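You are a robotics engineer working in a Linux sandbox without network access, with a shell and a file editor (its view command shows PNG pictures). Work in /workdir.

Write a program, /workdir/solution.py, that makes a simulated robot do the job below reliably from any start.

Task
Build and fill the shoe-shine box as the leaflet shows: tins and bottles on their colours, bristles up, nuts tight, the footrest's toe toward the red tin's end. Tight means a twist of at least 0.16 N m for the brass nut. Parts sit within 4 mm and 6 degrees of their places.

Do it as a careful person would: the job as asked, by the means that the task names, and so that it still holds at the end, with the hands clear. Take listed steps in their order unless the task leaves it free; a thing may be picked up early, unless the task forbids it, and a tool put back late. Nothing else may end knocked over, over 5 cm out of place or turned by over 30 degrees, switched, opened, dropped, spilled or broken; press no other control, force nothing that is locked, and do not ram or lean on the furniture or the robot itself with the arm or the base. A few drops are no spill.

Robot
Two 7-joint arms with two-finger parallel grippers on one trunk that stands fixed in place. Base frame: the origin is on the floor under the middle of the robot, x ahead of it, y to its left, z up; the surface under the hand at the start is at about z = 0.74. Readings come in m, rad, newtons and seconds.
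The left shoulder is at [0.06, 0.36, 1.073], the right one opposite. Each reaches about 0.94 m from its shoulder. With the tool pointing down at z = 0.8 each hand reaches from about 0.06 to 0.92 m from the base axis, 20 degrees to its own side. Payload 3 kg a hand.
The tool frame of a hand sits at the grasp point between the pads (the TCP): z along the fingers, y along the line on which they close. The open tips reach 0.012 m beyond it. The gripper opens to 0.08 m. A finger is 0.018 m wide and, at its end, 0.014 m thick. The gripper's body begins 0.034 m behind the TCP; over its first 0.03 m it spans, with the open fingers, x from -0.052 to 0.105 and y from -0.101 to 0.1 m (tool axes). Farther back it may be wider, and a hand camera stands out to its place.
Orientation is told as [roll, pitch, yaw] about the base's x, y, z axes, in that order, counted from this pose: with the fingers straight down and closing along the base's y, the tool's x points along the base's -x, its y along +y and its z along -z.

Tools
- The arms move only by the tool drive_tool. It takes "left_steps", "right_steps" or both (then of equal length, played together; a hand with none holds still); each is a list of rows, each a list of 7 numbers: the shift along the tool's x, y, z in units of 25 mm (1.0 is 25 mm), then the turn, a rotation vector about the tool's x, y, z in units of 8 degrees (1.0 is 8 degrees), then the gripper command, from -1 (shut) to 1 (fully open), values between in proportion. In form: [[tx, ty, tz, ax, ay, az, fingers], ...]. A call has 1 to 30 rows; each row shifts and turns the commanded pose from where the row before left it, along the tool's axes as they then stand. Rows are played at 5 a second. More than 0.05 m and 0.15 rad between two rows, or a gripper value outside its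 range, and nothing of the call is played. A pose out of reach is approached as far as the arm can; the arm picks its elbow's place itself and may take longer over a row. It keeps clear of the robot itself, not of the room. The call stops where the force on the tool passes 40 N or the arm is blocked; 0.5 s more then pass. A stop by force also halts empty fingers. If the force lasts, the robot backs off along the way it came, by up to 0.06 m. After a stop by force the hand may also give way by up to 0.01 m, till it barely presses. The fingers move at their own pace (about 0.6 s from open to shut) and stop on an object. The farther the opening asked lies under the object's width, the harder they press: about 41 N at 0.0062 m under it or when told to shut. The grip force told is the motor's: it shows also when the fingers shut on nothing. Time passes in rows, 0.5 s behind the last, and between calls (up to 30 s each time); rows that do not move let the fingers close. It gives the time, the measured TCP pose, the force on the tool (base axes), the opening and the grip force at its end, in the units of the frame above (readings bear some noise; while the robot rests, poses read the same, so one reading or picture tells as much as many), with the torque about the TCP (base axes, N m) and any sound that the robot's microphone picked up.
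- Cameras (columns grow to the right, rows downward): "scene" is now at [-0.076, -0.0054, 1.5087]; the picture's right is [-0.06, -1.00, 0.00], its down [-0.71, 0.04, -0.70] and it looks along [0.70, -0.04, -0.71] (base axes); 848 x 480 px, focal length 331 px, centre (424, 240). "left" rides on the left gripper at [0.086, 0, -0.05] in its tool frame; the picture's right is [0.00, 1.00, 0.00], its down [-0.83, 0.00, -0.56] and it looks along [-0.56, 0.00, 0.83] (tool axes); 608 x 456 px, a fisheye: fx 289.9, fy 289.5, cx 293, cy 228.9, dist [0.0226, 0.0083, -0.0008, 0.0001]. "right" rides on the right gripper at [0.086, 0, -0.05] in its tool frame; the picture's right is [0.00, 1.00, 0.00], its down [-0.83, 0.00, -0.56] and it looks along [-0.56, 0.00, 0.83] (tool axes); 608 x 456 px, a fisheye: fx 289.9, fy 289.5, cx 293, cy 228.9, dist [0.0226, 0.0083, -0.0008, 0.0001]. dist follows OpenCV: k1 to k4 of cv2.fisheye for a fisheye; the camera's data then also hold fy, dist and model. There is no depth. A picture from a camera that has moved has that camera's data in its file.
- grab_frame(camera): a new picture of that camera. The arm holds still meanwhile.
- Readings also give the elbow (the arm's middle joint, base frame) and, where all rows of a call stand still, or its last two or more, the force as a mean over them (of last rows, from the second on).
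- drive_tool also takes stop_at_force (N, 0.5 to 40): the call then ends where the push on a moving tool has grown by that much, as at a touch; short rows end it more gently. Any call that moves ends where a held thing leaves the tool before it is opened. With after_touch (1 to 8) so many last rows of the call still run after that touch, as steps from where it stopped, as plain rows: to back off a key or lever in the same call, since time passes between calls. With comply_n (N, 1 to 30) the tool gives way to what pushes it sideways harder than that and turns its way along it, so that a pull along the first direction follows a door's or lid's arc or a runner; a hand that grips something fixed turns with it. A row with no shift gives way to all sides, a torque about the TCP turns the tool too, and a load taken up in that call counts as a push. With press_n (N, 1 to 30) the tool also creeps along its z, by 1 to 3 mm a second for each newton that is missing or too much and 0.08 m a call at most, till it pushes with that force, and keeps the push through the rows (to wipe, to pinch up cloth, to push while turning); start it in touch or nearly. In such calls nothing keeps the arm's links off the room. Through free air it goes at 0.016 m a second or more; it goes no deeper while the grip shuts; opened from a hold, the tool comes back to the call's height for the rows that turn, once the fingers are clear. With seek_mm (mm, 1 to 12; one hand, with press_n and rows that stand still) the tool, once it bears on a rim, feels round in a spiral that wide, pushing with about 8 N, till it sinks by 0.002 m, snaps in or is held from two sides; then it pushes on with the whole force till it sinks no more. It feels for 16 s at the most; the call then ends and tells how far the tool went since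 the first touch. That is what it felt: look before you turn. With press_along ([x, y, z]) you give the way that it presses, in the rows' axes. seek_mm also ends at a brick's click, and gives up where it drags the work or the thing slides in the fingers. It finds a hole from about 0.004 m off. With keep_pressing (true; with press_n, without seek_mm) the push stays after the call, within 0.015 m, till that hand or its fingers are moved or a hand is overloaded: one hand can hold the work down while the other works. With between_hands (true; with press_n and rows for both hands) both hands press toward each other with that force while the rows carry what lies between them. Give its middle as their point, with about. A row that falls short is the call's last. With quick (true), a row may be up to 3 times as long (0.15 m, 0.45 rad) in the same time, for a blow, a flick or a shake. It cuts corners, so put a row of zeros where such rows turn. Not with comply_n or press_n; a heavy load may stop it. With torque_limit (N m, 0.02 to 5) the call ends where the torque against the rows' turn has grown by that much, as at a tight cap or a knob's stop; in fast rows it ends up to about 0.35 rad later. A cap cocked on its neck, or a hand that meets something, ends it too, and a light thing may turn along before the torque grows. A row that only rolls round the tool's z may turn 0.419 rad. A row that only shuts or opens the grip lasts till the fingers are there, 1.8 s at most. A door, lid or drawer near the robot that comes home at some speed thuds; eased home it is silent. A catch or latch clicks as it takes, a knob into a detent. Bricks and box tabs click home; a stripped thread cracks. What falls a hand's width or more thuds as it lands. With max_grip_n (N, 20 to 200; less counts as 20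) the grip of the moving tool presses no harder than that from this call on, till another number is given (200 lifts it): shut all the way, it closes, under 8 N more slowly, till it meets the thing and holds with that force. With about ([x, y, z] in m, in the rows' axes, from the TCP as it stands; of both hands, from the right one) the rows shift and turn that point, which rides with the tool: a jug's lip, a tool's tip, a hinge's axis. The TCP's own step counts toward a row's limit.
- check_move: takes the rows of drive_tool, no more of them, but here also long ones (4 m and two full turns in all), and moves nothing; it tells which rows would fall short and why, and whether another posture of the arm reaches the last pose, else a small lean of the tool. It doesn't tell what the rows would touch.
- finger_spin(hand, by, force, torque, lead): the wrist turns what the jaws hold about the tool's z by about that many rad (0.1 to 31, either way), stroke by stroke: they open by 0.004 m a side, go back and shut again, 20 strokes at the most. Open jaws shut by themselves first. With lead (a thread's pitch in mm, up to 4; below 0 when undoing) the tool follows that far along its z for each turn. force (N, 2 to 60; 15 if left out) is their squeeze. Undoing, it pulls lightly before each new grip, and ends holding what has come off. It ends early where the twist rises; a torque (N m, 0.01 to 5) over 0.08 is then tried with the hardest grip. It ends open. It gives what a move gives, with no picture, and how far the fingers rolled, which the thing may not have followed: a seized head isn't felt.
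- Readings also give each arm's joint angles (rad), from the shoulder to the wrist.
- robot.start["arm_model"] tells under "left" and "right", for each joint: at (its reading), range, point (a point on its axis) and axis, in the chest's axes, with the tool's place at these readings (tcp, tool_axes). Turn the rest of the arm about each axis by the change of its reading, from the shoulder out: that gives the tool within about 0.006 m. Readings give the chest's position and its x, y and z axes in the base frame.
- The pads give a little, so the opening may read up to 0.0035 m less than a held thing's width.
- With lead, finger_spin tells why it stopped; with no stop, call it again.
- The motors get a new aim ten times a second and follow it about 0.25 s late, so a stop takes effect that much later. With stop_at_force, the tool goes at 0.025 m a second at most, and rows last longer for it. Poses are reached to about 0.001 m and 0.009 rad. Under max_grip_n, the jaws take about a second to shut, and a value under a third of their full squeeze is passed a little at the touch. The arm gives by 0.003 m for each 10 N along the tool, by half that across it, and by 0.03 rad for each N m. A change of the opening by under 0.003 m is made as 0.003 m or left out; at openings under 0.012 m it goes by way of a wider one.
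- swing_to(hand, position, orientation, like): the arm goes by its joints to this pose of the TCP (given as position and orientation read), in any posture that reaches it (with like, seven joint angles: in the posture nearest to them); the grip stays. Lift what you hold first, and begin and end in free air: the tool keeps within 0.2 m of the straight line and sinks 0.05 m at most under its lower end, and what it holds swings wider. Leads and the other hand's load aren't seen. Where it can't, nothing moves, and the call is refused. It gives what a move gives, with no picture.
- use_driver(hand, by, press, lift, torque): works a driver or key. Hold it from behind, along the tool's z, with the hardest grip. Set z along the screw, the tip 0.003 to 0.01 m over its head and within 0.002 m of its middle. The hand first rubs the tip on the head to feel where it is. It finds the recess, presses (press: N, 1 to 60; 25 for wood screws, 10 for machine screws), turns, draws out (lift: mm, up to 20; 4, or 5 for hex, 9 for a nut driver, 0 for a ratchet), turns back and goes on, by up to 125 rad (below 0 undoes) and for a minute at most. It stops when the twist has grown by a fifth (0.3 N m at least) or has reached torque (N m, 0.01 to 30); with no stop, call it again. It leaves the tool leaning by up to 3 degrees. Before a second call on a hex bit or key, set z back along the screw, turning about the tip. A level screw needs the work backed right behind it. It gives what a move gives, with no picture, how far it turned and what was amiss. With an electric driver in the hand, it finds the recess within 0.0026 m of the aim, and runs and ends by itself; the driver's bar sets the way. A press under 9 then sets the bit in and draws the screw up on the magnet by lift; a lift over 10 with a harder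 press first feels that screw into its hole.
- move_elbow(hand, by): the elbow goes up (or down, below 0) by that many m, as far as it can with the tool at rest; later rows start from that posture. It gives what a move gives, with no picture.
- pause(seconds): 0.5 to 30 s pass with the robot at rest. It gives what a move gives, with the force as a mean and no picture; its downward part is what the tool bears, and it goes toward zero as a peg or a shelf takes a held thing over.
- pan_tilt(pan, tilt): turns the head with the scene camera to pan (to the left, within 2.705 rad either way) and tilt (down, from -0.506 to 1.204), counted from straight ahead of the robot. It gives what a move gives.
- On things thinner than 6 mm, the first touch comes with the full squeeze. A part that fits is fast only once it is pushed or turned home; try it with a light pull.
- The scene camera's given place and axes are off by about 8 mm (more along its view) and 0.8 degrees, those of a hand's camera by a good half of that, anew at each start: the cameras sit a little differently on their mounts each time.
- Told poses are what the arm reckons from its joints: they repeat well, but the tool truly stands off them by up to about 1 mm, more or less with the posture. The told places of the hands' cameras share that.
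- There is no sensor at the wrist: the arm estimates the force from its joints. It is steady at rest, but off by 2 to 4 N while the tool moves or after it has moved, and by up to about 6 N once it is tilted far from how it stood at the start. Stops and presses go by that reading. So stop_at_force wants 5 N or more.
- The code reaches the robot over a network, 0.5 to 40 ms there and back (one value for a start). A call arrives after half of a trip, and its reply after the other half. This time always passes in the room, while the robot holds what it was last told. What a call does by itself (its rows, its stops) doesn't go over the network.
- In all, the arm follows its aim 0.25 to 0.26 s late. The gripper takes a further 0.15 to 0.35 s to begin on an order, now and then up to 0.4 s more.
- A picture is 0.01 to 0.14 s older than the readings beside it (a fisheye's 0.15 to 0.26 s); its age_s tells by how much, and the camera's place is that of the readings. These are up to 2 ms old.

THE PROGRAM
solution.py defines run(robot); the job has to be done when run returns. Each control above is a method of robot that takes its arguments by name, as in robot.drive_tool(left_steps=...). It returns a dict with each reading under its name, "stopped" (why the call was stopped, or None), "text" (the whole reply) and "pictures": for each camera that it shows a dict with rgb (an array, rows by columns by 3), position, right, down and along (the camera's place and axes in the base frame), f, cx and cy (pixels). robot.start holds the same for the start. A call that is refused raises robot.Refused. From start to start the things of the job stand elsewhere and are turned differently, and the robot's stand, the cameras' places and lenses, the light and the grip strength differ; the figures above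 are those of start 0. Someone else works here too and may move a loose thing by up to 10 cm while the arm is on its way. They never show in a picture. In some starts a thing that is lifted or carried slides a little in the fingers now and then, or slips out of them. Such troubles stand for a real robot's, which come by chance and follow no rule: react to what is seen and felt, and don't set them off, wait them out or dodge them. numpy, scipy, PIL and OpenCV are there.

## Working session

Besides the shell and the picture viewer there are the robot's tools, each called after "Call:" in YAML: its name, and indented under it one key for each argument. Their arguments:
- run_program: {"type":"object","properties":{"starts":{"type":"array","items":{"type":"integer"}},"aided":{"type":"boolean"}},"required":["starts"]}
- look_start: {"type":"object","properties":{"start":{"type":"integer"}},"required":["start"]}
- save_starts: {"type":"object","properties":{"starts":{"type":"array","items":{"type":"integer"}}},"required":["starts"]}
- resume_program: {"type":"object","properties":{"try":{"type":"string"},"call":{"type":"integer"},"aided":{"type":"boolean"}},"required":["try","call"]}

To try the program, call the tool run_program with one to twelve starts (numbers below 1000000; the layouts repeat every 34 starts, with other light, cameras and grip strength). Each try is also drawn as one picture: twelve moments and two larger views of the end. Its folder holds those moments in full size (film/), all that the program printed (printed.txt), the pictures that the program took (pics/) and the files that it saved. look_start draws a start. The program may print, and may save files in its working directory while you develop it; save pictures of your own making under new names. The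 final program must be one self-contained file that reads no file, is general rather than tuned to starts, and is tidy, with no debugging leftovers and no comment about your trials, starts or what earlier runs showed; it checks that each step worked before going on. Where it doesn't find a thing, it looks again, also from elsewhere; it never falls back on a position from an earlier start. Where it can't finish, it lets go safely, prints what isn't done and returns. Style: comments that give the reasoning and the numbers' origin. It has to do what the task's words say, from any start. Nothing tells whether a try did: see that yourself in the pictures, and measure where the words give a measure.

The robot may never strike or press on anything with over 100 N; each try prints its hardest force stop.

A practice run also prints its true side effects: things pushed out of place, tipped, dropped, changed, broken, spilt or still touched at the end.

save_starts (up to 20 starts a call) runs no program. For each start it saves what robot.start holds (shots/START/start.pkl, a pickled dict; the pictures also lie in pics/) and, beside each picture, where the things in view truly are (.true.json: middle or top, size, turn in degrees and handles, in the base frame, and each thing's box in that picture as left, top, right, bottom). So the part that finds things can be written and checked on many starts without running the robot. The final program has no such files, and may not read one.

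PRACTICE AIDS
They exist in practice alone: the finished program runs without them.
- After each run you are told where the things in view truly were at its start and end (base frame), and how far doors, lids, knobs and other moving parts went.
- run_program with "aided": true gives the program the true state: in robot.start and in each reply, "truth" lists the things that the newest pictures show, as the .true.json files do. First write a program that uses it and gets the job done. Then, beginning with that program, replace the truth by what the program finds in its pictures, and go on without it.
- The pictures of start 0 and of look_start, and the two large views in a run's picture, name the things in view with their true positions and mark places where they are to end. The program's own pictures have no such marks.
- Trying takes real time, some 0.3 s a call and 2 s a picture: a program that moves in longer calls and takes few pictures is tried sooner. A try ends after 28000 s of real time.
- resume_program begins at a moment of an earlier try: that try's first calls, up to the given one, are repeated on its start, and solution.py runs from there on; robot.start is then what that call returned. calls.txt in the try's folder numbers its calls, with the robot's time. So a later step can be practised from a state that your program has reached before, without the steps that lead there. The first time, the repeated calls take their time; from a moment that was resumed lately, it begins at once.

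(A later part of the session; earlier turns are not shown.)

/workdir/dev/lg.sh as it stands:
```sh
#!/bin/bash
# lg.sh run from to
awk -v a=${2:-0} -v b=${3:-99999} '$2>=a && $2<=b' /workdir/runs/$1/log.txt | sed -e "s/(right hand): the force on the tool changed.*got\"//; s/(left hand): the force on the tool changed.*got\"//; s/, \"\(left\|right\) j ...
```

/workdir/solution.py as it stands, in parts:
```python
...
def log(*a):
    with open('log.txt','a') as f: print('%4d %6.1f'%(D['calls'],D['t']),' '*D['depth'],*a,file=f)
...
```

```bash
cd /workdir/runs; python3 - <<'EOF'
import os,glob,re
for r in ('013_start1','013_start0'):
    L=[l.split() for l in open(r+'/log.txt') if ' look ' in l]
    t0=os.path.getmtime(r+'/solution.py'); prev=(t0,0,0); out=[]
    for l in L:
        n=int(l[3]); t=os.path.getmtime(f'{r}/v_{n:03d}.pkl'); out.append('%d:%.0f/%.0f/%d'%(n,t-prev[0],float(l[1])-prev[1],int(l[0])-prev[2])); prev=(t,float(l[1]),int(l[0]))
    print(r,' '.join(out[:75]))
EOF
nproc; free -m; /workdir/dev/lg.sh 013_start1 335 1500 | grep -v "refit\|look" | head -120
```

```text
013_start1 1:13/10/7 2:5/4/3 3:5/4/3 4:5/4/3 5:13/9/4 6:5/4/3 7:4/4/3 8:5/4/3 9:29/14/3 10:5/4/3 11:4/4/3 12:5/4/3 13:96/35/3 14:18/13/7 15:23/16/13 16:7/6/3 17:20/14/8 18:20/16/13 19:4/4/3 20:6/6/3 21:9/9/4 22:9/8/3 23:18/13/7 24:20/14/11 25:9/8/3 26:18/13/7 27:16/11/9 28:7/7/3 29:18/14/7 30:22/16/13 31:6/6/3 32:18/13/7 33:18/11/9 34:16/17/5 35:21/14/7 36:26/17/13 37:9/7/3 38:17/13/7 39:28/16/12 40:31/19/14 41:17/19/6 42:23/17/9 43:30/20/13 44:11/12/4 45:19/13/7 46:26/17/11 47:7/6/3 48:23/14/7 49:28/19/12 50:9/8/3 51:18/12/7 52:35/20/13 53:7/6/3 54:14/12/7 55:21/16/11 56:10/12/4 57:16/13/7 58:423/206/22 59:7/6/3 60:4/4/3 61:5/5/3 62:10/9/4 63:9/8/3 64:24/17/9 65:25/14/11 66:959/430/32 67:9/8/3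 68:21/14/7 69:27/17/13
013_start0 1:12/10/7 2:5/4/3 3:4/4/3 4:4/4/3 5:11/9/4 6:4/4/3 7:4/4/3 8:5/4/3 9:28/14/3 10:5/4/3 11:5/4/3 12:5/4/3 13:97/35/3 14:20/14/7 15:25/16/13 16:7/6/3 17:18/13/7 18:12/9/8 19:6/6/3 20:20/13/7 21:20/13/11 22:10/9/3 23:6/4/3 24:20/13/7 25:23/13/11 26:23/16/13 27:63/35/3 28:21/13/7 29:15/10/8 30:39/25/3 31:6/7/3 32:6/6/3 33:40/25/3 34:22/16/9 35:13/9/7 36:9/7/3 37:5/5/3 38:8/9/4 39:13/12/4 40:21/16/9 41:22/16/13 42:8/7/3 43:17/13/7 44:21/16/13 45:8/7/3 46:18/13/7 47:17/13/11 48:20/14/11 49:8/7/3 50:20/17/8 51:22/14/9 52:11/13/4 53:18/13/7 54:20/14/9 55:6/6/3 56:21/14/7 57:35/20/13 58:9/9/3 59:20/12/7 60:27/14/8 61:7/6/3 62:18/12/7 63:19/12/8 64:12/13/4 65:19/14/8 66:12/6/5 67:404/206/28 68:5/5/3 69:4/4/3 70:5/6/3 71:7/8/3 72:8/8/3 73:100/11/7 74:97/40/13 75:5/5/3
2
               total        used        free      shared  buff/cache   available
Mem:            3984         315        3697          13         192        3669
Swap:              0           0           0
 185  337.1    -> [-166.7 -182.1   33. ] t179.8 y81.2
 192  350.6   base 0.39 [ 0.7  0.3 -0.5] [ 0.1 -0.1 -0. ]
 192  350.6   hold 0.34 [-2.1  0.5  2.7] [ 0.4 -0.2 -0. ] err[-0.2 -1.5 -1.8] T0 Y-153.0
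 192  350.6   lower left [41.7 88.3 -0.2] t0.1 y-90.3 0.0070
 200  362.6    -> 0.0000
 205  367.4    base 0.43 [ 0.3 -0.1 -0.3] [ 0.  -0.1 -0.1]
 205  367.4  carry divider left c1.7 g[30.  0. 33.] l-10 place
 208  374.3    -> [-163.2  270.4   19. ] t170.0 y90.0
 215  387.6   base 0.49 [ 0.2  0.3 -0.9] [-0.  -0.1 -0.1]
 215  387.6   hold 0.57 [-0.2  0.9 -0.4] [ 0.2  0.2 -0. ] err[ 0.5 -0.8 -0.3] T1 Y-90.0
 215  387.6   lower left [ 0.2  0.3 -0.9] t0.1 y-90.1 0.0160
 223  399.8      * drive_tool F7 row 9 } [-1.0, -2.1, 2.1] 0.005
 224  401.6      * drive_tool F15 row 6 } [-1.5, -2.3, 2.7] 0.005
 224  401.6    -> 0.0075
 227  403.9   base 0.47 [ 0.1  0.3 -0.6] [-0.  -0.2 -0.1]
 227  403.9   hold 0.63 [-1.3 -0.  -0.9] [-0.   3.3 -0.1] err[ 0.  -1.2  0.8] T3 Y-90.0
 227  403.9   lower left [ 0.1  0.3 -0.6] t0.2 y-90.1 0.0160
 235  415.9      * drive_tool F7 row 9 } [-0.2, -2.2, 2.8] 0.005
 236  417.9    -> 0.0023
 241  422.5    base 0.51 [ 0.2  0.4 -1. ] [-0.1 -0.  -0.1]
 241  422.5  carry side board right c0.3 g[-30.   0.  38.] l-0 place
 247  441.1    -> [-116.3  269.9   24.1] t179.9 y-89.9
 256  458.1   base 0.48 [ 0.1  0.5 -0.9] [-0.  -0.3  0. ]
 256  458.1   hold 0.53 [-0.6  0.4 -1.2] [0.1 1.1 0.1] err[-0.9  0.1  1. ] T0 Y-90.0
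 256  458.1   lower right [76.1  0.5 -0.6] t0.3 y90.0 0.0420
 264  473.5      * drive_tool F7 row 25 } [1.7, -1.0, 0.1] 0.0054
 264  473.5    -> 0.0032
 269  477.8    base 0.51 [-0.   0.5 -0.7] [-0.1 -0.3  0. ]
 269  477.8  carry side board left c1.0 g[-60.   0.  38.] l-0 place
 273  489.6    -> [-63.2 361.2  25. ] t179.6 y90.0
 280  502.2   base 0.48 [0.4 1.2 0.2] [ 0.1  0.1 -0. ]
 280  502.2   hold 0.46 [0.1 0.9 0.9] [ 0.3 -0.5  0. ] err[-0.   0.4 -0.3] T0 Y-90.0
 280  502.2   lower left [-75.6   1.2   0.3] t0.1 y-90.0 0.0420
 286  515.1      * drive_tool F7 row 25 } [-1.0, -0.3, 2.8] 0.0054
 286  515.1    -> -0.0001
 291  519.4    base 0.50 [0.5 0.8 0.4] [ 0.1  0.  -0. ]
 291  519.4  carry end board left c0.4 g[-15.   0. 106.] l-10 place
 294  525.1    -> [  6.3 269.9  92.2] t170.1 y89.9
 301  539.2   base 0.50 [-1.3 -0.1 -0.6] [-0.2 -0.1 -0.1]
 301  539.2   hold 0.53 [1.2 0.7 0.2] [ 0.5 -0.1 -0.1] err[-2.2  0.4 -0.8] T0 Y0.0
 301  539.2   lower left [  -1.6 -128.1   -0.2] t0.2 y-0.1 0.0420
 308  553.3    -> 0.0003
 313  558.6    base 0.44 [-1.  -0.3 -0.7] [-0.2 -0.1  0. ]
 313  558.6  carry end board left c0.2 g[ 30.   0. 106.] l-0 place
 316  566.5    -> [ 91.5 325.2  92.1] t179.9 y90.0
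 323  578.4   base 0.49 [0.3 0.  0.5] [-0. -0. -0.]
 323  578.4   hold 0.48 [-0.3  0.7  0.2] [ 0.5  0.2 -0.1] err[ 0.   0.5 -0.2] T1 Y0.0
 323  578.4   lower left [  0.4 128.    0.4] t0.0 y-0.0 0.0420
 331  593.9      * drive_tool F7 row 25 } [-0.7, 1.0, 0.9] 0.0119
 331  593.9    -> -0.0001
 336  598.3    base 0.50 [ 0.2 -0.1  0.5] [ 0.1 -0.1  0. ]
 336  598.3  carry bridge left c1.0 g[ 0.  0. 20.] l-0 place
 339  604.7    -> [-159.7    1.2   15.2] t179.9 y89.9
 346  616.7   base 0.34 [-0.5  0.3 -0.5] [-0.  -0.  -0.1]
 346  616.7   hold 0.68 [0.1 0.6 0.5] [-0. -0. -0.] err[-0.2 -0.1 -0.7] T0 Y-90.0
 346  616.7   lower left [ -0.6   0.4 109.5] t0.0 y-90.0 0.0280
 352  628.1      * drive_tool F7 row 18 } [0.4, 1.6, 3.1] 0.0353
 352  628.1    -> 0.0007
 357  632.5    base 0.36 [-0.2  0.1 -0.3] [-0. -0. -0.]
 357  632.5  carry nut right c0.8 g[ 0.  0. 17.] l-0 place
 361  644.4    -> [-163.6 -400.8    3.8] t180.0 y-178.5
 368  657.8   base 0.35 [ 0.5  0.6 -0.4] [-0.  -0.   0.1]
 368  657.8   hold 0.49 [-0.4  0.4 -0.1] [0. 0. 0.] err[ 0.1 -0.2 -0.7] T0 Y-17.0
 368  657.8   lower right [   0.8 -127.9  123.7] t0.0 y75.1 0.0140
 376  669.9      * drive_tool F7 row 8 } [-0.1, -0.7, -0.7] 0.0263
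 376  669.9    -> 0.0064
 376  669.9   spin right nut 
 377  733.4      * finger_spin {'hand': 'right', 'by': 31, 'lead': 1, 'torque': 0.25, 'force': 20} {'stopped': None, 'fingers rolled': 18.5, 'strokes': 7} [2.2, -0.6, 0.7
 380  797.3      * finger_spin {'hand': 'right', 'by': 31, 'lead': 1, 'torque': 0.25, 'force': 20} {'stopped': None, 'fingers rolled': 15.708, 'strokes': 6} [0.3, -0.8, -
 384  847.8      * finger_spin {'hand': 'right', 'by': 31, 'lead': 1, 'torque': 0.25, 'force': 20} {'stopped': 'the twist at the wrist rose to the torque asked for', 'fin
 386  860.6      * finger_spin {'hand': 'right', 'by': 31, 'lead': 1, 'torque': 0.25, 'force': 20} {'stopped': 'the twist at the wrist rose to the torque asked for', 'fin
 390  863.6    base 0.34 [ 0.7  0.6 -0.3] [-0.  -0.   0.1]
 390  863.6  carry nut right c0.8 g[ 0.  0. 17.] l-0 place
 393  870.1    review [-163.5 -400.8   -5.2] 0.1250 0.2100
 403  888.6     base 0.48 [ 1.   0.4 -0.4] [ 0.  -0.   0.2]
 403  888.6     found nut [-150.9 -306.4  -14. ] t0.0 y0.2 0.44 err[ 1.1 -0.4  0. ] T0 Y-131.0
 403  888.6     search took 1 leaflet [187.2  72.4 -20.7] t0.2 y-1.2
 403  888.6    -> None
 403  888.6  carry nut right c0.8 g[ 0.  0. 17.] l-0 place
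 406  896.5    -> [-152.1 -307.2    3. ] t179.9 y-145.8
 415  913.2   base 0.38 [ 0.   0.6 -0.6] [-0.  -0.   0.2]
 415  913.2   hold 0.56 [-0.2  0.3  0.7] [ 0.1  0.3 -0. ] err[-1.5 -1.6  0.1] T0 Y-76.0
 415  913.2   lower right [ -0.4 128.5 123.3] t0.0 y90.2 0.0140
 423  924.8      * drive_tool F7 row 6 } [1.8, -0.8, -1.7] 0.0263
 423  924.8    -> 0.0140
 426  926.9   base 0.38 [-0.2  0.7 -0.7] [-0.  -0.   0.1]
 426  926.9   hold 0.57 [-0.5  0.2  0.3] [ 0.1  0.3 -0. ] err[-1.4 -0.9 -0.5] T0 Y-76.0
 426  926.9   lower right [ -0.4 129.3 123.2] t0.0 y90.1 0.0140
 434  938.4      * drive_tool F7 row 6 } [1.3, -1.2, -1.0] 0.0263
 435  945.1      * drive_tool {'press_n': 10, 'seek_mm': 3, 'press_along': [0.017826518625960394, 0.0001088268738689661, 0.999841089068853]} {'stopped': 'stopped in row 5
 435  945.1    -> 0.0072
 435  945.1   spin right nut 
 436 1008.5      * finger_spin {'hand': 'right', 'by': 31, 'lead': 1, 'torque': 0.25, 'force': 20} {'stopped': None, 'fingers rolled': 18.5, 'strokes': 7} [0.3, -0.1, 0.3
 442 1077.3      * finger_spin {'hand': 'right', 'by': 31, 'lead': 1, 'torque': 0.25, 'force': 20} {'stopped': None, 'fingers rolled': 15.708, 'strokes': 6} [0.0, -0.1, -
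 444 1156.5      * finger_spin {'hand': 'right', 'by': 31, 'lead': 1, 'torque': 0.25, 'force': 20} {'stopped': 'the twist at the wrist rose to the torque asked for', 'fin
 448 1232.5      * finger_spin {'hand': 'right', 'by': 31, 'lead': 1, 'torque': 0.25, 'force': 20} {'stopped': None, 'fingers rolled': 16.773, 'strokes': 7} [0.4, -0.3, 0
 451 1309.2      * finger_spin {'hand': 'right', 'by': 31, 'lead': 1, 'torque': 0.25, 'force': 20} {'stopped': 'the twist at the wrist rose to the torque asked for', 'fin
 454 1354.2      * finger_spin {'hand': 'right', 'by': 31, 'lead': 1, 'torque': 0.25, 'force': 20} {'stopped': 'the twist at the wrist rose to the torque asked for', 'fin
 458 1357.2    base 0.37 [-0.3 -0.2 -0.5] [ 0.1  0.  -0.2]
 458 1357.2  carry footrest right c0.0 g[ 0.  0. 21.] l-0 place
 461 1365.7    -> [   0.5 -339.5   21.8] t179.4 y-90.2
 468 1379.6   base 0.29 [-0.  -0.6 -0.5] [ 0.  -0.  -0.4]
 468 1379.6   hold 0.43 [ 0.5  0.1 -0. ] [0.1 0.2 0.2] err[-0.3 -0.3 -0.5] T0 Y-90.0
 468 1379.6   lower right [ -0.5  -0.7 123.5] t0.0 y-90.4 0.0120
 476 1392.2      * drive_tool F7 row 10 } [-0.2, -2.3, 0.2] 0.05
 476 1392.2    -> 0.0013
 481 1396.5    base 0.32 [ 0.1 -0.7 -0.7] [ 0.  -0.  -0.4]
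 481 1396.5  finish
 482 1403.0  END [('nut', 2)] []
```

```bash
cd /workdir/runs; python3 - <<'EOF'
import os,glob,re,time
for r in ('013_start0',):
    L=[l.split() for l in open(r+'/log.txt') if ' look ' in l]
    t0=os.path.getmtime(r+'/solution.py'); prev=(t0,0,0); out=[]
    for l in L:
        n=int(l[3]); t=os.path.getmtime(f'{r}/v_{n:03d}.pkl'); out.append('%d@%.0fm:%.0f/%.0f'%(n,(t-t0)/60,t-prev[0],float(l[1])-prev[1])); prev=(t,float(l[1]),int(l[0]))
    print(r,len(out),' '.join(out[80:330:7]))
EOF
grep finger_spin 013_start1/log.txt 013_start22/log.txt | sed "s/{'hand.*20} //" | cut -c1-260; tail -c 1500 013_start1/calls.txt
```

```text
013_start0 335 81@32m:94/34 88@35m:7/6 95@37m:9/8 102@40m:37/23 109@42m:6/6 116@43m:10/10 123@45m:19/16 130@46m:6/6 137@48m:8/8 144@49m:15/14 151@50m:7/6 158@52m:13/14 165@54m:26/19 172@56m:5/6 179@57m:5/6 186@59m:19/14 193@61m:3/2 200@63m:11/13 207@65m:18/14 214@66m:5/6 221@67m:9/9 228@68m:20/20 235@70m:12/14 242@72m:7/8 249@74m:19/16 256@76m:5/6 263@78m:6/6 270@81m:30/21 277@82m:6/6 284@83m:7/8 291@85m:39/24 298@88m:3/2 305@89m:6/6 312@93m:72/37 319@95m:5/6 326@96m:6/6
013_start1/log.txt: 377  733.4      * finger_spin {'stopped': None, 'fingers rolled': 18.5, 'strokes': 7} [2.2, -0.6, 0.7] 0.0418
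013_start1/log.txt: 380  797.3      * finger_spin {'stopped': None, 'fingers rolled': 15.708, 'strokes': 6} [0.3, -0.8, -1.5] 0.0414
013_start1/log.txt: 384  847.8      * finger_spin {'stopped': 'the twist at the wrist rose to the torque asked for', 'fingers rolled': 6.336, 'strokes': 5} [0.6, 0.7, -2.3] 0.0414
013_start1/log.txt: 386  860.6      * finger_spin {'stopped': 'the twist at the wrist rose to the torque asked for', 'fingers rolled': 0.035, 'strokes': 2} [0.5, 1.3, -0.4] 0.0396
013_start1/log.txt: 436 1008.5      * finger_spin {'stopped': None, 'fingers rolled': 18.5, 'strokes': 7} [0.3, -0.1, 0.3] 0.0392
013_start1/log.txt: 442 1077.3      * finger_spin {'stopped': None, 'fingers rolled': 15.708, 'strokes': 6} [0.0, -0.1, -1.2] 0.0403
013_start1/log.txt: 444 1156.5      * finger_spin {'stopped': 'the twist at the wrist rose to the torque asked for', 'fingers rolled': 8.098, 'strokes': 9} [1.4, -2.5, -0.4] 0.04
013_start1/log.txt: 448 1232.5      * finger_spin {'stopped': None, 'fingers rolled': 16.773, 'strokes': 7} [0.4, -0.3, 0.0] 0.04
013_start1/log.txt: 451 1309.2      * finger_spin {'stopped': 'the twist at the wrist rose to the torque asked for', 'fingers rolled': 9.617, 'strokes': 7} [-1.1, -2.1, -1.9] 0.041
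013_start1/log.txt: 454 1354.2      * finger_spin {'stopped': 'the twist at the wrist rose to the torque asked for', 'fingers rolled': 4.992, 'strokes': 5} [0.7, -1.1, -1.0] 0.041
013_start22/log.txt: 407  804.2      * finger_spin {'stopped': None, 'fingers rolled': 18.5, 'strokes': 7} [0.3, 0.6, 1.9] 0.0413
013_start22/log.txt: 413  873.7      * finger_spin {'stopped': None, 'fingers rolled': 15.708, 'strokes': 6} [0.2, 0.7, 0.5] 0.0413
013_start22/log.txt: 416  913.4      * finger_spin {'stopped': 'the twist at the wrist rose to the torque asked for', 'fingers rolled': 4.014, 'strokes': 4} [0.2, -0.1, 0.2] 0.0406
013_start22/log.txt: 420  931.7      * finger_spin {'stopped': 'the twist at the wrist rose to the torque asked for', 'fingers rolled': 0.524, 'strokes': 2} [-0.3, 0.5, -0.5] 0.0406
013_start22/log.txt: 520 1182.2      * finger_spin {'stopped': None, 'fingers rolled': 18.675, 'strokes': 7} [-0.6, 0.0, -0.2] 0.0413
013_start22/log.txt: 523 1247.5      * finger_spin {'stopped': None, 'fingers rolled': 15.708, 'strokes': 6} [-0.1, -0.3, -0.2] 0.0413
013_start22/log.txt: 525 1285.5      * finger_spin {'stopped': 'the twist at the wrist rose to the torque asked for', 'fingers rolled': 3.787, 'strokes': 4} [-1.1, -1.2, 0.4] 0.0413
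013_start22/log.txt: 528 1300.6      * finger_spin {'stopped': 'the twist at the wrist rose to the torque asked for', 'fingers rolled': 0.017, 'strokes': 2} [0.0, 0.9, -0.7] 0.0395
419 919.1 s drive_tool
420 920.4 s drive_tool
421 921.8 s drive_tool
422 923.1 s drive_tool
423 924.8 s drive_tool
424 925.9 s drive_tool
425 926.9 s pause
426 926.9 s grab_frame
427 928.8 s drive_tool
428 930.1 s drive_tool
429 931.4 s drive_tool
430 932.8 s drive_tool
431 934.1 s drive_tool
432 935.4 s drive_tool
433 936.7 s drive_tool
434 938.4 s drive_tool
435 945.1 s drive_tool
436 1008.5 s finger_spin
437 1009.8 s drive_tool
438 1011.1 s drive_tool
439 1012.5 s drive_tool
440 1013.8 s drive_tool
441 1015.1 s drive_tool
442 1077.3 s finger_spin
443 1078.7 s drive_tool
444 1156.5 s finger_spin
445 1157.8 s drive_tool
446 1159.3 s drive_tool
447 1160.8 s drive_tool
448 1232.5 s finger_spin
449 1233.9 s drive_tool
450 1235.2 s drive_tool
451 1309.2 s finger_spin
452 1310.5 s drive_tool
453 1311.8 s drive_tool
454 1354.2 s finger_spin
455 1355.5 s drive_tool
456 1356.2 s drive_tool
457 1357.2 s pause
458 1357.2 s grab_frame
459 1364.7 s drive_tool
460 1365.7 s pause
461 1365.7 s grab_frame
462 1367.3 s drive_tool
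463 1369.6 s drive_tool
464 1371.5 s drive_tool
465 1372.8 s drive_tool
466 1378.6 s drive_tool
467 1379.6 s pause
468 1379.6 s grab_frame
469 1381.5 s drive_tool
470 1382.8 s drive_tool
471 1384.1 s drive_tool
472 1385.5 s drive_tool
473 1386.8 s drive_tool
474 1388.1 s drive_tool
475 1389.4 s drive_tool
476 1392.2 s drive_tool
477 1393.5 s drive_tool
478 1394.8 s drive_tool
479 1395.5 s drive_tool
480 1396.5 s pause
481 1396.5 s grab_frame
482 1403.0 s drive_tool
```

```bash
cd /workdir/runs; W=150 /workdir/dev/lg.sh 013_start22 60 1400 | grep -v " look \| base \|finger_spin\|lower " | awk '/refit/ && !/white bottle|brush|nut/ {next} {print}' | head -150
```

```text
  41   68.3  found black tin [ 111.5 -325.4  -14. ] t0.1 y-0.0 0.78 err[-0.5 -0.4 -0.2] T0 Y173.0
  41   68.3  found brown tin [  90.3 -406.4  -14. ] t0.0 y0.1 0.74 err[-0.7 -0.4 -0.2] T0 Y50.0
  41   68.3  found red tin [-167.3 -270.4  -14. ] t0.0 y0.0 0.53 err[-0.3 -0.4 -0.2] T0 Y-100.0
  41   68.3  found white bottle [  18.  -453.9  -11.4] t90.9 y-2.0 0.60 err[-0.3  0.7  0.1] T90 Y178.0
  41   68.3  found blue bottle [  65.5 -246.1  -14. ] t0.2 y0.0 0.74 err[-0.6 -0.2 -0.6] T0 Y137.0
  41   68.3  found dauber [ -46.8 -195.3  -14. ] t0.0 y-0.1 0.68 err[-0.8 -0.3 -0.8] T0 Y-1.0
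  41   68.3  found brush [ -95.9 -450.   -14. ] t0.1 y-160.7 0.40 err[-1.9 -0.   2.2] T19 Y-153.0
  41   68.3  found nut [ -88.6 -233.5  -14. ] t0.0 y0.2 0.67 err[-0.6 -0.5  0. ] T0 Y145.0
  41   68.3  found nut [ -88.5 -364.5  -14. ] t0.0 y0.0 0.64 err[-0.5 -0.5  0. ] T0 Y13.0
  41   68.3  found footrest [  -0.5 -340.3   -1. ] t0.1 y-90.0 0.86 err[-0.5 -0.  -2.3] T0 Y-90.0
  41   68.3  search took 73 leaflet [185.7  89.8 -21.3] t0.1 y4.0
  41   68.3  carry red tin right c0.7 g[ 0.  0. 21.] l-0 place
  44  102.9    refit nut  0.55 d[-1.3  0.2  0. ] a0.0 err[-1.9 -0.4  0. ] T0 Y145.0
  44  102.9    refit nut  0.74 d[-1.3  1.6  0. ] a0.0 err[-1.8  1.1  0. ] T0 Y13.0
  44  102.9    -> [-167.5 -269.7    7. ] t179.9 y-120.4
  51  115.3   hold 0.34 [-1.1 -0.1  2.2] [ 0.  -1.4  0. ] err[-0.5  1.  -1. ] T0 Y-84.0
  53  119.2    -> -0.0003
  58  124.0  carry brown tin right c1.3 g[ 0.  0. 23.] l-10 place
  61  131.2    refit white bottle  0.72 d[-0.3 -0.1  0.4] a1.6 err[-0.6  0.6  0.4] T90 Y178.0
  61  131.2    -> [  89.9 -406.1    9. ] t170.0 y-159.8
  68  146.1   hold 0.28 [ 0.4  0.3 -0.2] [ 0.1 -0.2 -0.1] err[-0.9  0.1  1.2] T0 Y75.0
  76  158.8      * drive_tool F7 row 8 } [0.7, 0.0, 0.5] 0.0504
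  76  158.8    -> 0.0023
  81  163.2    review [-37.4   0.5  11.9] 0.1000 0.2100
  90  183.0  carry black tin right c2.5 g[ 0.  0. 23.] l20 place
  93  191.2    -> [ 110.9 -325.4    9.1] t160.1 y-27.1
 101  207.5   hold 0.52 [-1.1 -0.1  1.5] [ 0.  -0.1  0. ] err[-0.8  0.5 -0.9] T0 Y178.0
 104  212.8    -> 0.0002
 109  217.7  carry brush right c2.3 g[ 0.  0. 17.] l-10 place
 113  226.7    refit white bottle  0.49 d[-2.3  1.  -0.5] a2.0 err[-2.8  1.6 -0.1] T90 Y178.0
 113  226.7    refit brush  0.36 d[-0.4 -2.1 -0. ] a1.1 err[-2.3 -2.1  2.2] T19 Y-153.0
 113  226.7    refit nut  0.67 d[-0.7 -2.8  0. ] a0.0 err[-2.5 -1.6  0. ] T0 Y13.0
 113  226.7    -> [ -96.3 -452.1    3. ] t169.9 y-159.5
 120  240.5   hold 0.28 [-1.4 -0.5  3. ] [-0.4 -2.7  0.2] err[-0.6  0.9 -1.2] T6 Y-89.0
 128  252.2      * drive_tool F7 row 7 } [0.1, 0.5, 0.7] 0.0269
 128  252.2    -> 0.0012
 133  256.8    refit brush P 0.50 d[-0.4 -0.6  0.7] a0.5 err[-0.4 -0.3  0.9] T0 Y-90.0
 133  256.8  carry dauber right c0.7 g[-0.  0. 42.] l-20 place
 136  261.6    refit nut  0.68 d[ 0.7 -0.   0. ] a0.0 err[-1.1 -0.4  0. ] T0 Y145.0
 136  261.6    -> [ -47.  -195.2   28. ] t160.0 y-131.6
 143  273.4   hold 0.34 [ 0.1  0.  -0.3] [ 0.   0.3 -0. ] err[-1.2 -0.5  0.9] T0 Y2.0
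 151  285.5      * drive_tool F7 row 8 } [0.3, -0.1, 1.9] 0.0154
 151  285.5    -> 0.0023
 156  290.1  carry blue bottle right c1.2 g[ 0.  0. 69.] l-25 place
 159  296.1    -> [  64.8 -246.7   55.1] t154.4 y-124.0
 166  309.0   hold 0.36 [-0.7  0.1 -0.1] [-0.2  0.5  0.2] err[-0.6  0.1  0.3] T0 Y119.0
 169  314.7      * drive_tool F7 row 8 } [0.0, -1.1, 1.1] 0.021
 169  314.7    -> 0.0020
 174  319.1  review [  14.2 -491.4  -12.1] 0.0700 0.1900
 183  342.1   refit white bottle  0.71 d[ 1.8 -0.7  0.1] a0.9 err[-1.   0.9  0. ] T90 Y178.0
 183  342.1  carry white bottle right c3.6 g[-4.  0. 47.] l-45 via [-175. -205.  -14.] t0.0 y45.0
 187  354.0    refit white bottle  0.79 d[-0.6 -0.9  0.4] a0.6 err[-1.7  0.   0.4] T90 Y178.0
 187  354.0    -> [  15.  -501.6   -7.5] t135.8 y87.6
 192  362.0   set_down right [-175. -205.  -14.] t0.0 y45.0
 195  369.7    hold 0.49 [-4.1  0.3  2.7] [ 0.1  4.6 -0.2] err[-1.3  0.2 -2.7] T1 Y-126.0
 203  382.5     -> -0.0015
 208  386.9    refit white bottle  0.55 d[-0.4 -1.2  0.2] a0.1 err[-4.  -2.2 -0.4] T0 Y-126.0
 208  386.9  carry white bottle left c0.3 g[ 0.  0. 69.] l-10 place
 213  401.5    refit white bottle  0.70 d[ 3.7  3.5 -0.2] a0.2 err[-0.3  1.3 -0.6] T0 Y-126.0
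 213  401.5    refit nut  0.70 d[ 0.7  1.2 -0. ] a0.0 err[-0.5  0.8  0. ] T0 Y145.0
 213  401.5    -> [-172.3 -202.5   55.1] t169.7 y99.8
 220  415.2   hold 0.45 [1.  0.1 0.3] [ 0.1 -0.9 -0.1] err[-0.6  1.2 -0.7] T1 Y-100.0
 223  420.6      * drive_tool F7 row 8 } [0.1, 0.8, 1.3] 0.022
 223  420.6    -> 0.0018
 228  425.2    refit white bottle P 0.79 d[ 0.   0.4 -0.6] a0.2 err[-0.3  1.7 -0.6] T0 Y-98.0
 228  425.2  carry divider left c2.3 g[30.  0. 33.] l-10 place
 231  431.9    -> [-164.7  269.6   19.1] t170.0 y90.0
 238  444.8   hold 0.52 [-0.4  0.9 -0.5] [0.3 0.3 0.3] err[ 0.5 -0.1  0.7] T1 Y-90.0
 246  457.6      * drive_tool F7 row 12 } [-0.2, -0.8, 0.6] 0.0053
 246  457.6    -> 0.0024
 251  462.1  carry side board right c6.4 g[-90.   0.  38.] l-30 place
 257  480.4    -> [-115.9  210.9   24.1] t150.0 y-89.8
 265  496.2   hold 0.44 [ 0.  -0.3 -0. ] [ 0.1  0.  -0.3] err[-2.4  0.9 -0.9] T1 Y-91.0
 273  511.8    -> 0.0001
 278  516.8  carry side board left c1.2 g[-45.   0.  38.] l-10 place
 282  529.6    -> [-64.8 345.7  24.6] t170.2 y89.9
 289  542.4   hold 0.52 [0.  0.5 0.4] [ 0.  -0.4  0.3] err[0.7 0.3 0.4] T0 Y-90.0
 295  555.1      * drive_tool F7 row 25 } [0.0, 0.4, 0.5] 0.0053
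 295  555.1    -> 0.0005
 300  559.5  carry end board left c1.4 g[-30.   0. 106.] l-20 place
 303  565.5    -> [  5.3 285.3  92.1] t159.9 y89.9
 310  579.9   hold 0.62 [ 0.2  0.2 -0.1] [0.2 0.1 0.1] err[-0.2  0.6 -1. ] T0 Y0.0
 318  595.1    -> -0.0004
 323  600.1  carry end board left c1.2 g[ 30.   0. 106.] l-0 place
 326  607.9    -> [ 90.  325.7  92.3] t179.8 y90.0
 333  619.8   hold 0.51 [ 0.1  0.5 -0.5] [ 0.3 -0.   0. ] err[-0.9  1.  -0.4] T1 Y0.0
 341  635.2      * drive_tool F7 row 25 } [0.2, 0.8, 0.8] 0.0115
 341  635.2    -> 0.0015
 346  639.6  carry bridge left c1.5 g[-20.   0.  20.] l-0 place
 349  646.2    -> [-159.7   20.5   15.7] t180.0 y90.0
 356  658.5   hold 0.68 [0.1 0.7 0.3] [ 0.  -0.2  0.1] err[ 0.5  0.9 -0.2] T0 Y-90.0
 362  670.1      * drive_tool F7 row 18 } [0.5, 0.9, 0.0] 0.0357
 362  670.1    -> 0.0005
 367  674.5  carry nut right c0.7 g[ 0.  0. 17.] l-0 place
 371  687.9    refit nut  0.78 d[-0.5 -0.6  0. ] a0.0 err[-1.   0.2  0. ] T0 Y145.0
 371  687.9    -> [ -89.  -232.8    3. ] t179.9 y-112.6
 374  693.2   TROUBLE carry the fingers shut to 0.0 mm on the nut
 374  693.2  recover
 378  698.0  carry nut right c0.7 g[ 0.  0. 17.] l-0 place
 381  702.0    refit nut  0.71 d[0.9 2.  0. ] a0.1 err[-1.6  0.4  0. ] T0 Y13.0
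 381  702.0    -> [ -89.6 -363.6    3. ] t179.9 y-151.7
 388  714.8   hold 0.49 [ 0.5 -0.1  0.8] [0.  0.4 0. ] err[-1.5 -0.6  0.7] T1 Y45.0
 394  723.9      * drive_tool F7 row 5 } [0.6, -0.7, 0.8] 0.0262
 394  723.9    -> 0.0155
 397  726.0   hold 0.49 [-0.4  0.1 -0.1] [ 0.   0.3 -0. ] err[-1.9 -0.9 -0.1] T0 Y45.0
 405  737.7      * drive_tool F7 row 6 } [-0.7, 0.9, 1.7] 0.0262
 406  740.0      * drive_tool {'press_n': 10, 'seek_mm': 3, 'press_along': [0.0034733987928731586, -0.0040030806209176446, 0.9999859553245575]} {'stop
 406  740.0    -> 0.0073
 406  740.0   spin right nut 
 424  934.8    refit nut P 0.67 d[0.  0.4 0.3] a0.0 err[-1.4  0.6 -0.8] T0 Y42.0
 424  934.8  carry nut right c0.6 g[ 0.  0. 17.] l-0 via [-175. -160.  -14.] t0.0 y60.0
 427  940.4    refit nut  -0.36 d[0. 0. 0.] a0.0 err[-74.  -47.8   0. ] T0 Y142.0
 427  940.4    review [ -89.  -232.8   -6. ] 0.1250 0.2100
 436  957.7     refit nut  -0.39 d[0. 0. 0.] a0.0 err[-74.  -47.8   0. ] T0 Y142.0
 436  957.7     refit nut P 0.44 d[ 0.2 -0.  -1.2] a0.1 err[-1.3  1.2 -2.5] T0 Y42.0
 436  957.7     found nut [ -15.8 -184.2  -14. ] t0.0 y-0.2 0.44 err[-0.8  0.8  0. ] T0 Y142.0
 436  957.7     search took 1 leaflet [185.7  89.8 -21.3] t0.1 y4.0
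 436  957.7    -> None
 436  957.7  review [ -15.8 -184.2   -6. ] 0.1250 0.2100
 445  979.2   refit brush P None 
 445  979.2   refit nut  0.80 d[-0.3 -0.9  0. ] a0.0 err[-1.1 -0.1  0. ] T0 Y142.0
 445  979.2   refit nut P 0.51 d[-0.  -0.1  1.4] a0.1 err[-1.4  0.3 -0.9] T0 Y42.0
 445  979.2  review [ -16.1 -185.1   -6. ] 0.1250 0.2100
 454 1001.0   refit brush P None 
 454 1001.0   refit nut  0.81 d[-0.   0.1  0. ] a0.0 err[-1.1 -0.   0. ] T0 Y142.0
 454 1001.0   refit nut P 0.52 d[-0.2  0.1  0.2] a0.2 err[-1.4  0.5 -0.6] T0 Y42.0
 454 1001.0  review [ -16.1 -185.    -6. ] 0.1250 0.2100
 463 1023.0   refit brush P None 
 463 1023.0   refit nut  0.81 d[-0.3  0.1  0. ] a0.0 err[-1.3  0.   0. ] T0 Y142.0
 463 1023.0   refit nut P 0.57 d[-0.   0.   0.1] a0.1 err[-1.7  0.6 -0.7] T0 Y42.0
 463 1023.0  carry nut right c2.7 g[ 0.  0. 17.] l-20 via [-175. -190.  -14.] t0.0 y60.0
 466 1030.8    refit nut  0.59 d[-0.3 -0.9  0. ] a0.0 err[-1.7 -0.9  0. ] T0 Y142.0
 466 1030.8    -> [ -16.7 -185.9    3. ] t160.1 y-110.5
 470 1037.5   set_down right [-175. -190.  -14.] t0.0 y60.0
 473 1042.2    hold 0.48 [-1.6  0.   1.8] [ 0.1 -0.2 -0.1] err[-1.3  2.2 -1.9] T0 Y132.0
 481 1055.3       * drive_tool F7 row 12 } [0.5, -0.3, 1.9] 0.0252
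 481 1055.3     -> -0.0017
 486 1059.5    refit nut  0.64 d[-1.5 -1.9 -0. ] a0.0 err[-1.3  0.1  0. ] T0 Y132.0
 486 1059.5  carry nut left c0.7 g[ 0.  0. 17.] l-0 place
 491 1073.8    refit nut  0.54 d[2.2 1.3 0.1] a0.0 err[0.9 1.4 0.1] T0 Y132.0
 491 1073.8    -> [-174.1 -190.6    3.1] t180.0 y83.9
 499 1089.0   hold 0.46 [0.5 0.  0.5] [-0. -0.  0.] err[-1.2  1.4  0.4] T0 Y168.0
 507 1100.8      * drive_tool F7 row 6 } [-1.8, 0.8, -0.2] 0.0262
 507 1100.8    -> 0.0136
 510 1102.9   hold 0.46 [-0.1  0.3  0.1] [0.  0.1 0. ] err[-0.7  1.3  0. ] T0 Y168.0
 518 1114.6      * drive_tool F7 row 6 } [0.3, 0.9, -0.6] 0.0262
 519 1117.7      * drive_tool {'press_n': 10, 'seek_mm': 3, 'press_along': [-0.0005732099307256478, 0.0010679343869251369, 0.9999992654729905]} {'stop
 519 1117.7    -> 0.0072
 519 1117.7   spin left nut 
 532 1303.7    refit nut P 0.61 d[0.7 1.2 0.1] a0.1 err[-0.4  0.9 -0.8] T0 Y165.0
```

```bash
cd /workdir/dev; ls; wc -l src/*; cat build.sh; cat lg.sh; ls /workdir; ls /workdir/runs* 2>/dev/null | head -50
```

```text
b0.pkl
b1.pkl
build.sh
cal.pkl
cal0.py
cal_old.pkl
cols.pkl
d0.npy
e1.py
e2.py
e3.py
e4.py
e5.py
e6.py
explib.py
lay.py
lg.sh
lib.py
m1.py
m2.py
s_007_start12.pkl
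s_007_start6.pkl
s_009_start0.pkl
s_009_start10.pkl
s_009_start17.pkl
s_009_start18.pkl
s_009_start23.pkl
s_009_start24.pkl
s_009_start25.pkl
s_009_start7.pkl
s_010_start16.pkl
s_010_start2.pkl
s_010_start22.pkl
s_010_start30.pkl
s_010_start33.pkl
s_010_start9.pkl
src
t1.py
t10.py
t11.py
t12.py
t13.py
t14.py
t15.py
t16.py
t17.py
t18.py
t19.py
t2.py
t20.py
t21.py
t22.py
t23.py
t24.py
t3.py
t4.py
t5.py
t6.py
t7.py
t8.py
t9.py
up.py
ups.py
vis0.py
x1.py
x2.py
x3.py
    9 src/00_head.py
  223 src/10_geom.py
  108 src/20_shapes.py
  184 src/30_vision.py
   66 src/35_base.py
   92 src/40_world.py
  136 src/45_find.py
  177 src/47_scene.py
  159 src/50_arm.py
  249 src/60_plan.py
   86 src/65_places.py
  360 src/70_job.py
 1849 total
#!/bin/bash
# build.sh [extra files appended]
cd /workdir/dev
python3 - "$@" <<'PY'
import sys,glob
parts=[open(f).read().strip('\n') for f in sorted(glob.glob('src/[0-8]*.py'))+sys.argv[1:]]
open('/workdir/solution.py','w').write('\n\n\n'.join(parts)+'\n')
PY
python3 -m py_compile /workdir/solution.py; wc -l /workdir/solution.py
#!/bin/bash
# lg.sh run from to
awk -v a=${2:-0} -v b=${3:-99999} '$2>=a && $2<=b' /workdir/runs/$1/log.txt | sed -e "s/(right hand): the force on the tool changed.*got\"//; s/(left hand): the force on the tool changed.*got\"//; s/, \"\(left\|right\) joints allow[^]]*\]//; s/{'stop_at_force': \([0-9]*\)} {'stopped': \"stopped in/F\1/" | grep -v " approach \| take \| let_go \| confirm " | cut -c1-${W:-170}
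__pycache__
dev
pics
runs
shots
solution.py
start0
003_start0
004_start0
005_start0
006_start0
007_start12
007_start6
008_start6
009_start0
009_start10
009_start16
009_start17
009_start18
009_start2
009_start22
009_start23
009_start24
009_start25
009_start7
009_start9
010_start16
010_start2
010_start22
010_start30
010_start33
010_start9
011_start0
012_start1
012_start11
013_start0
013_start1
013_start22
013_start6
```

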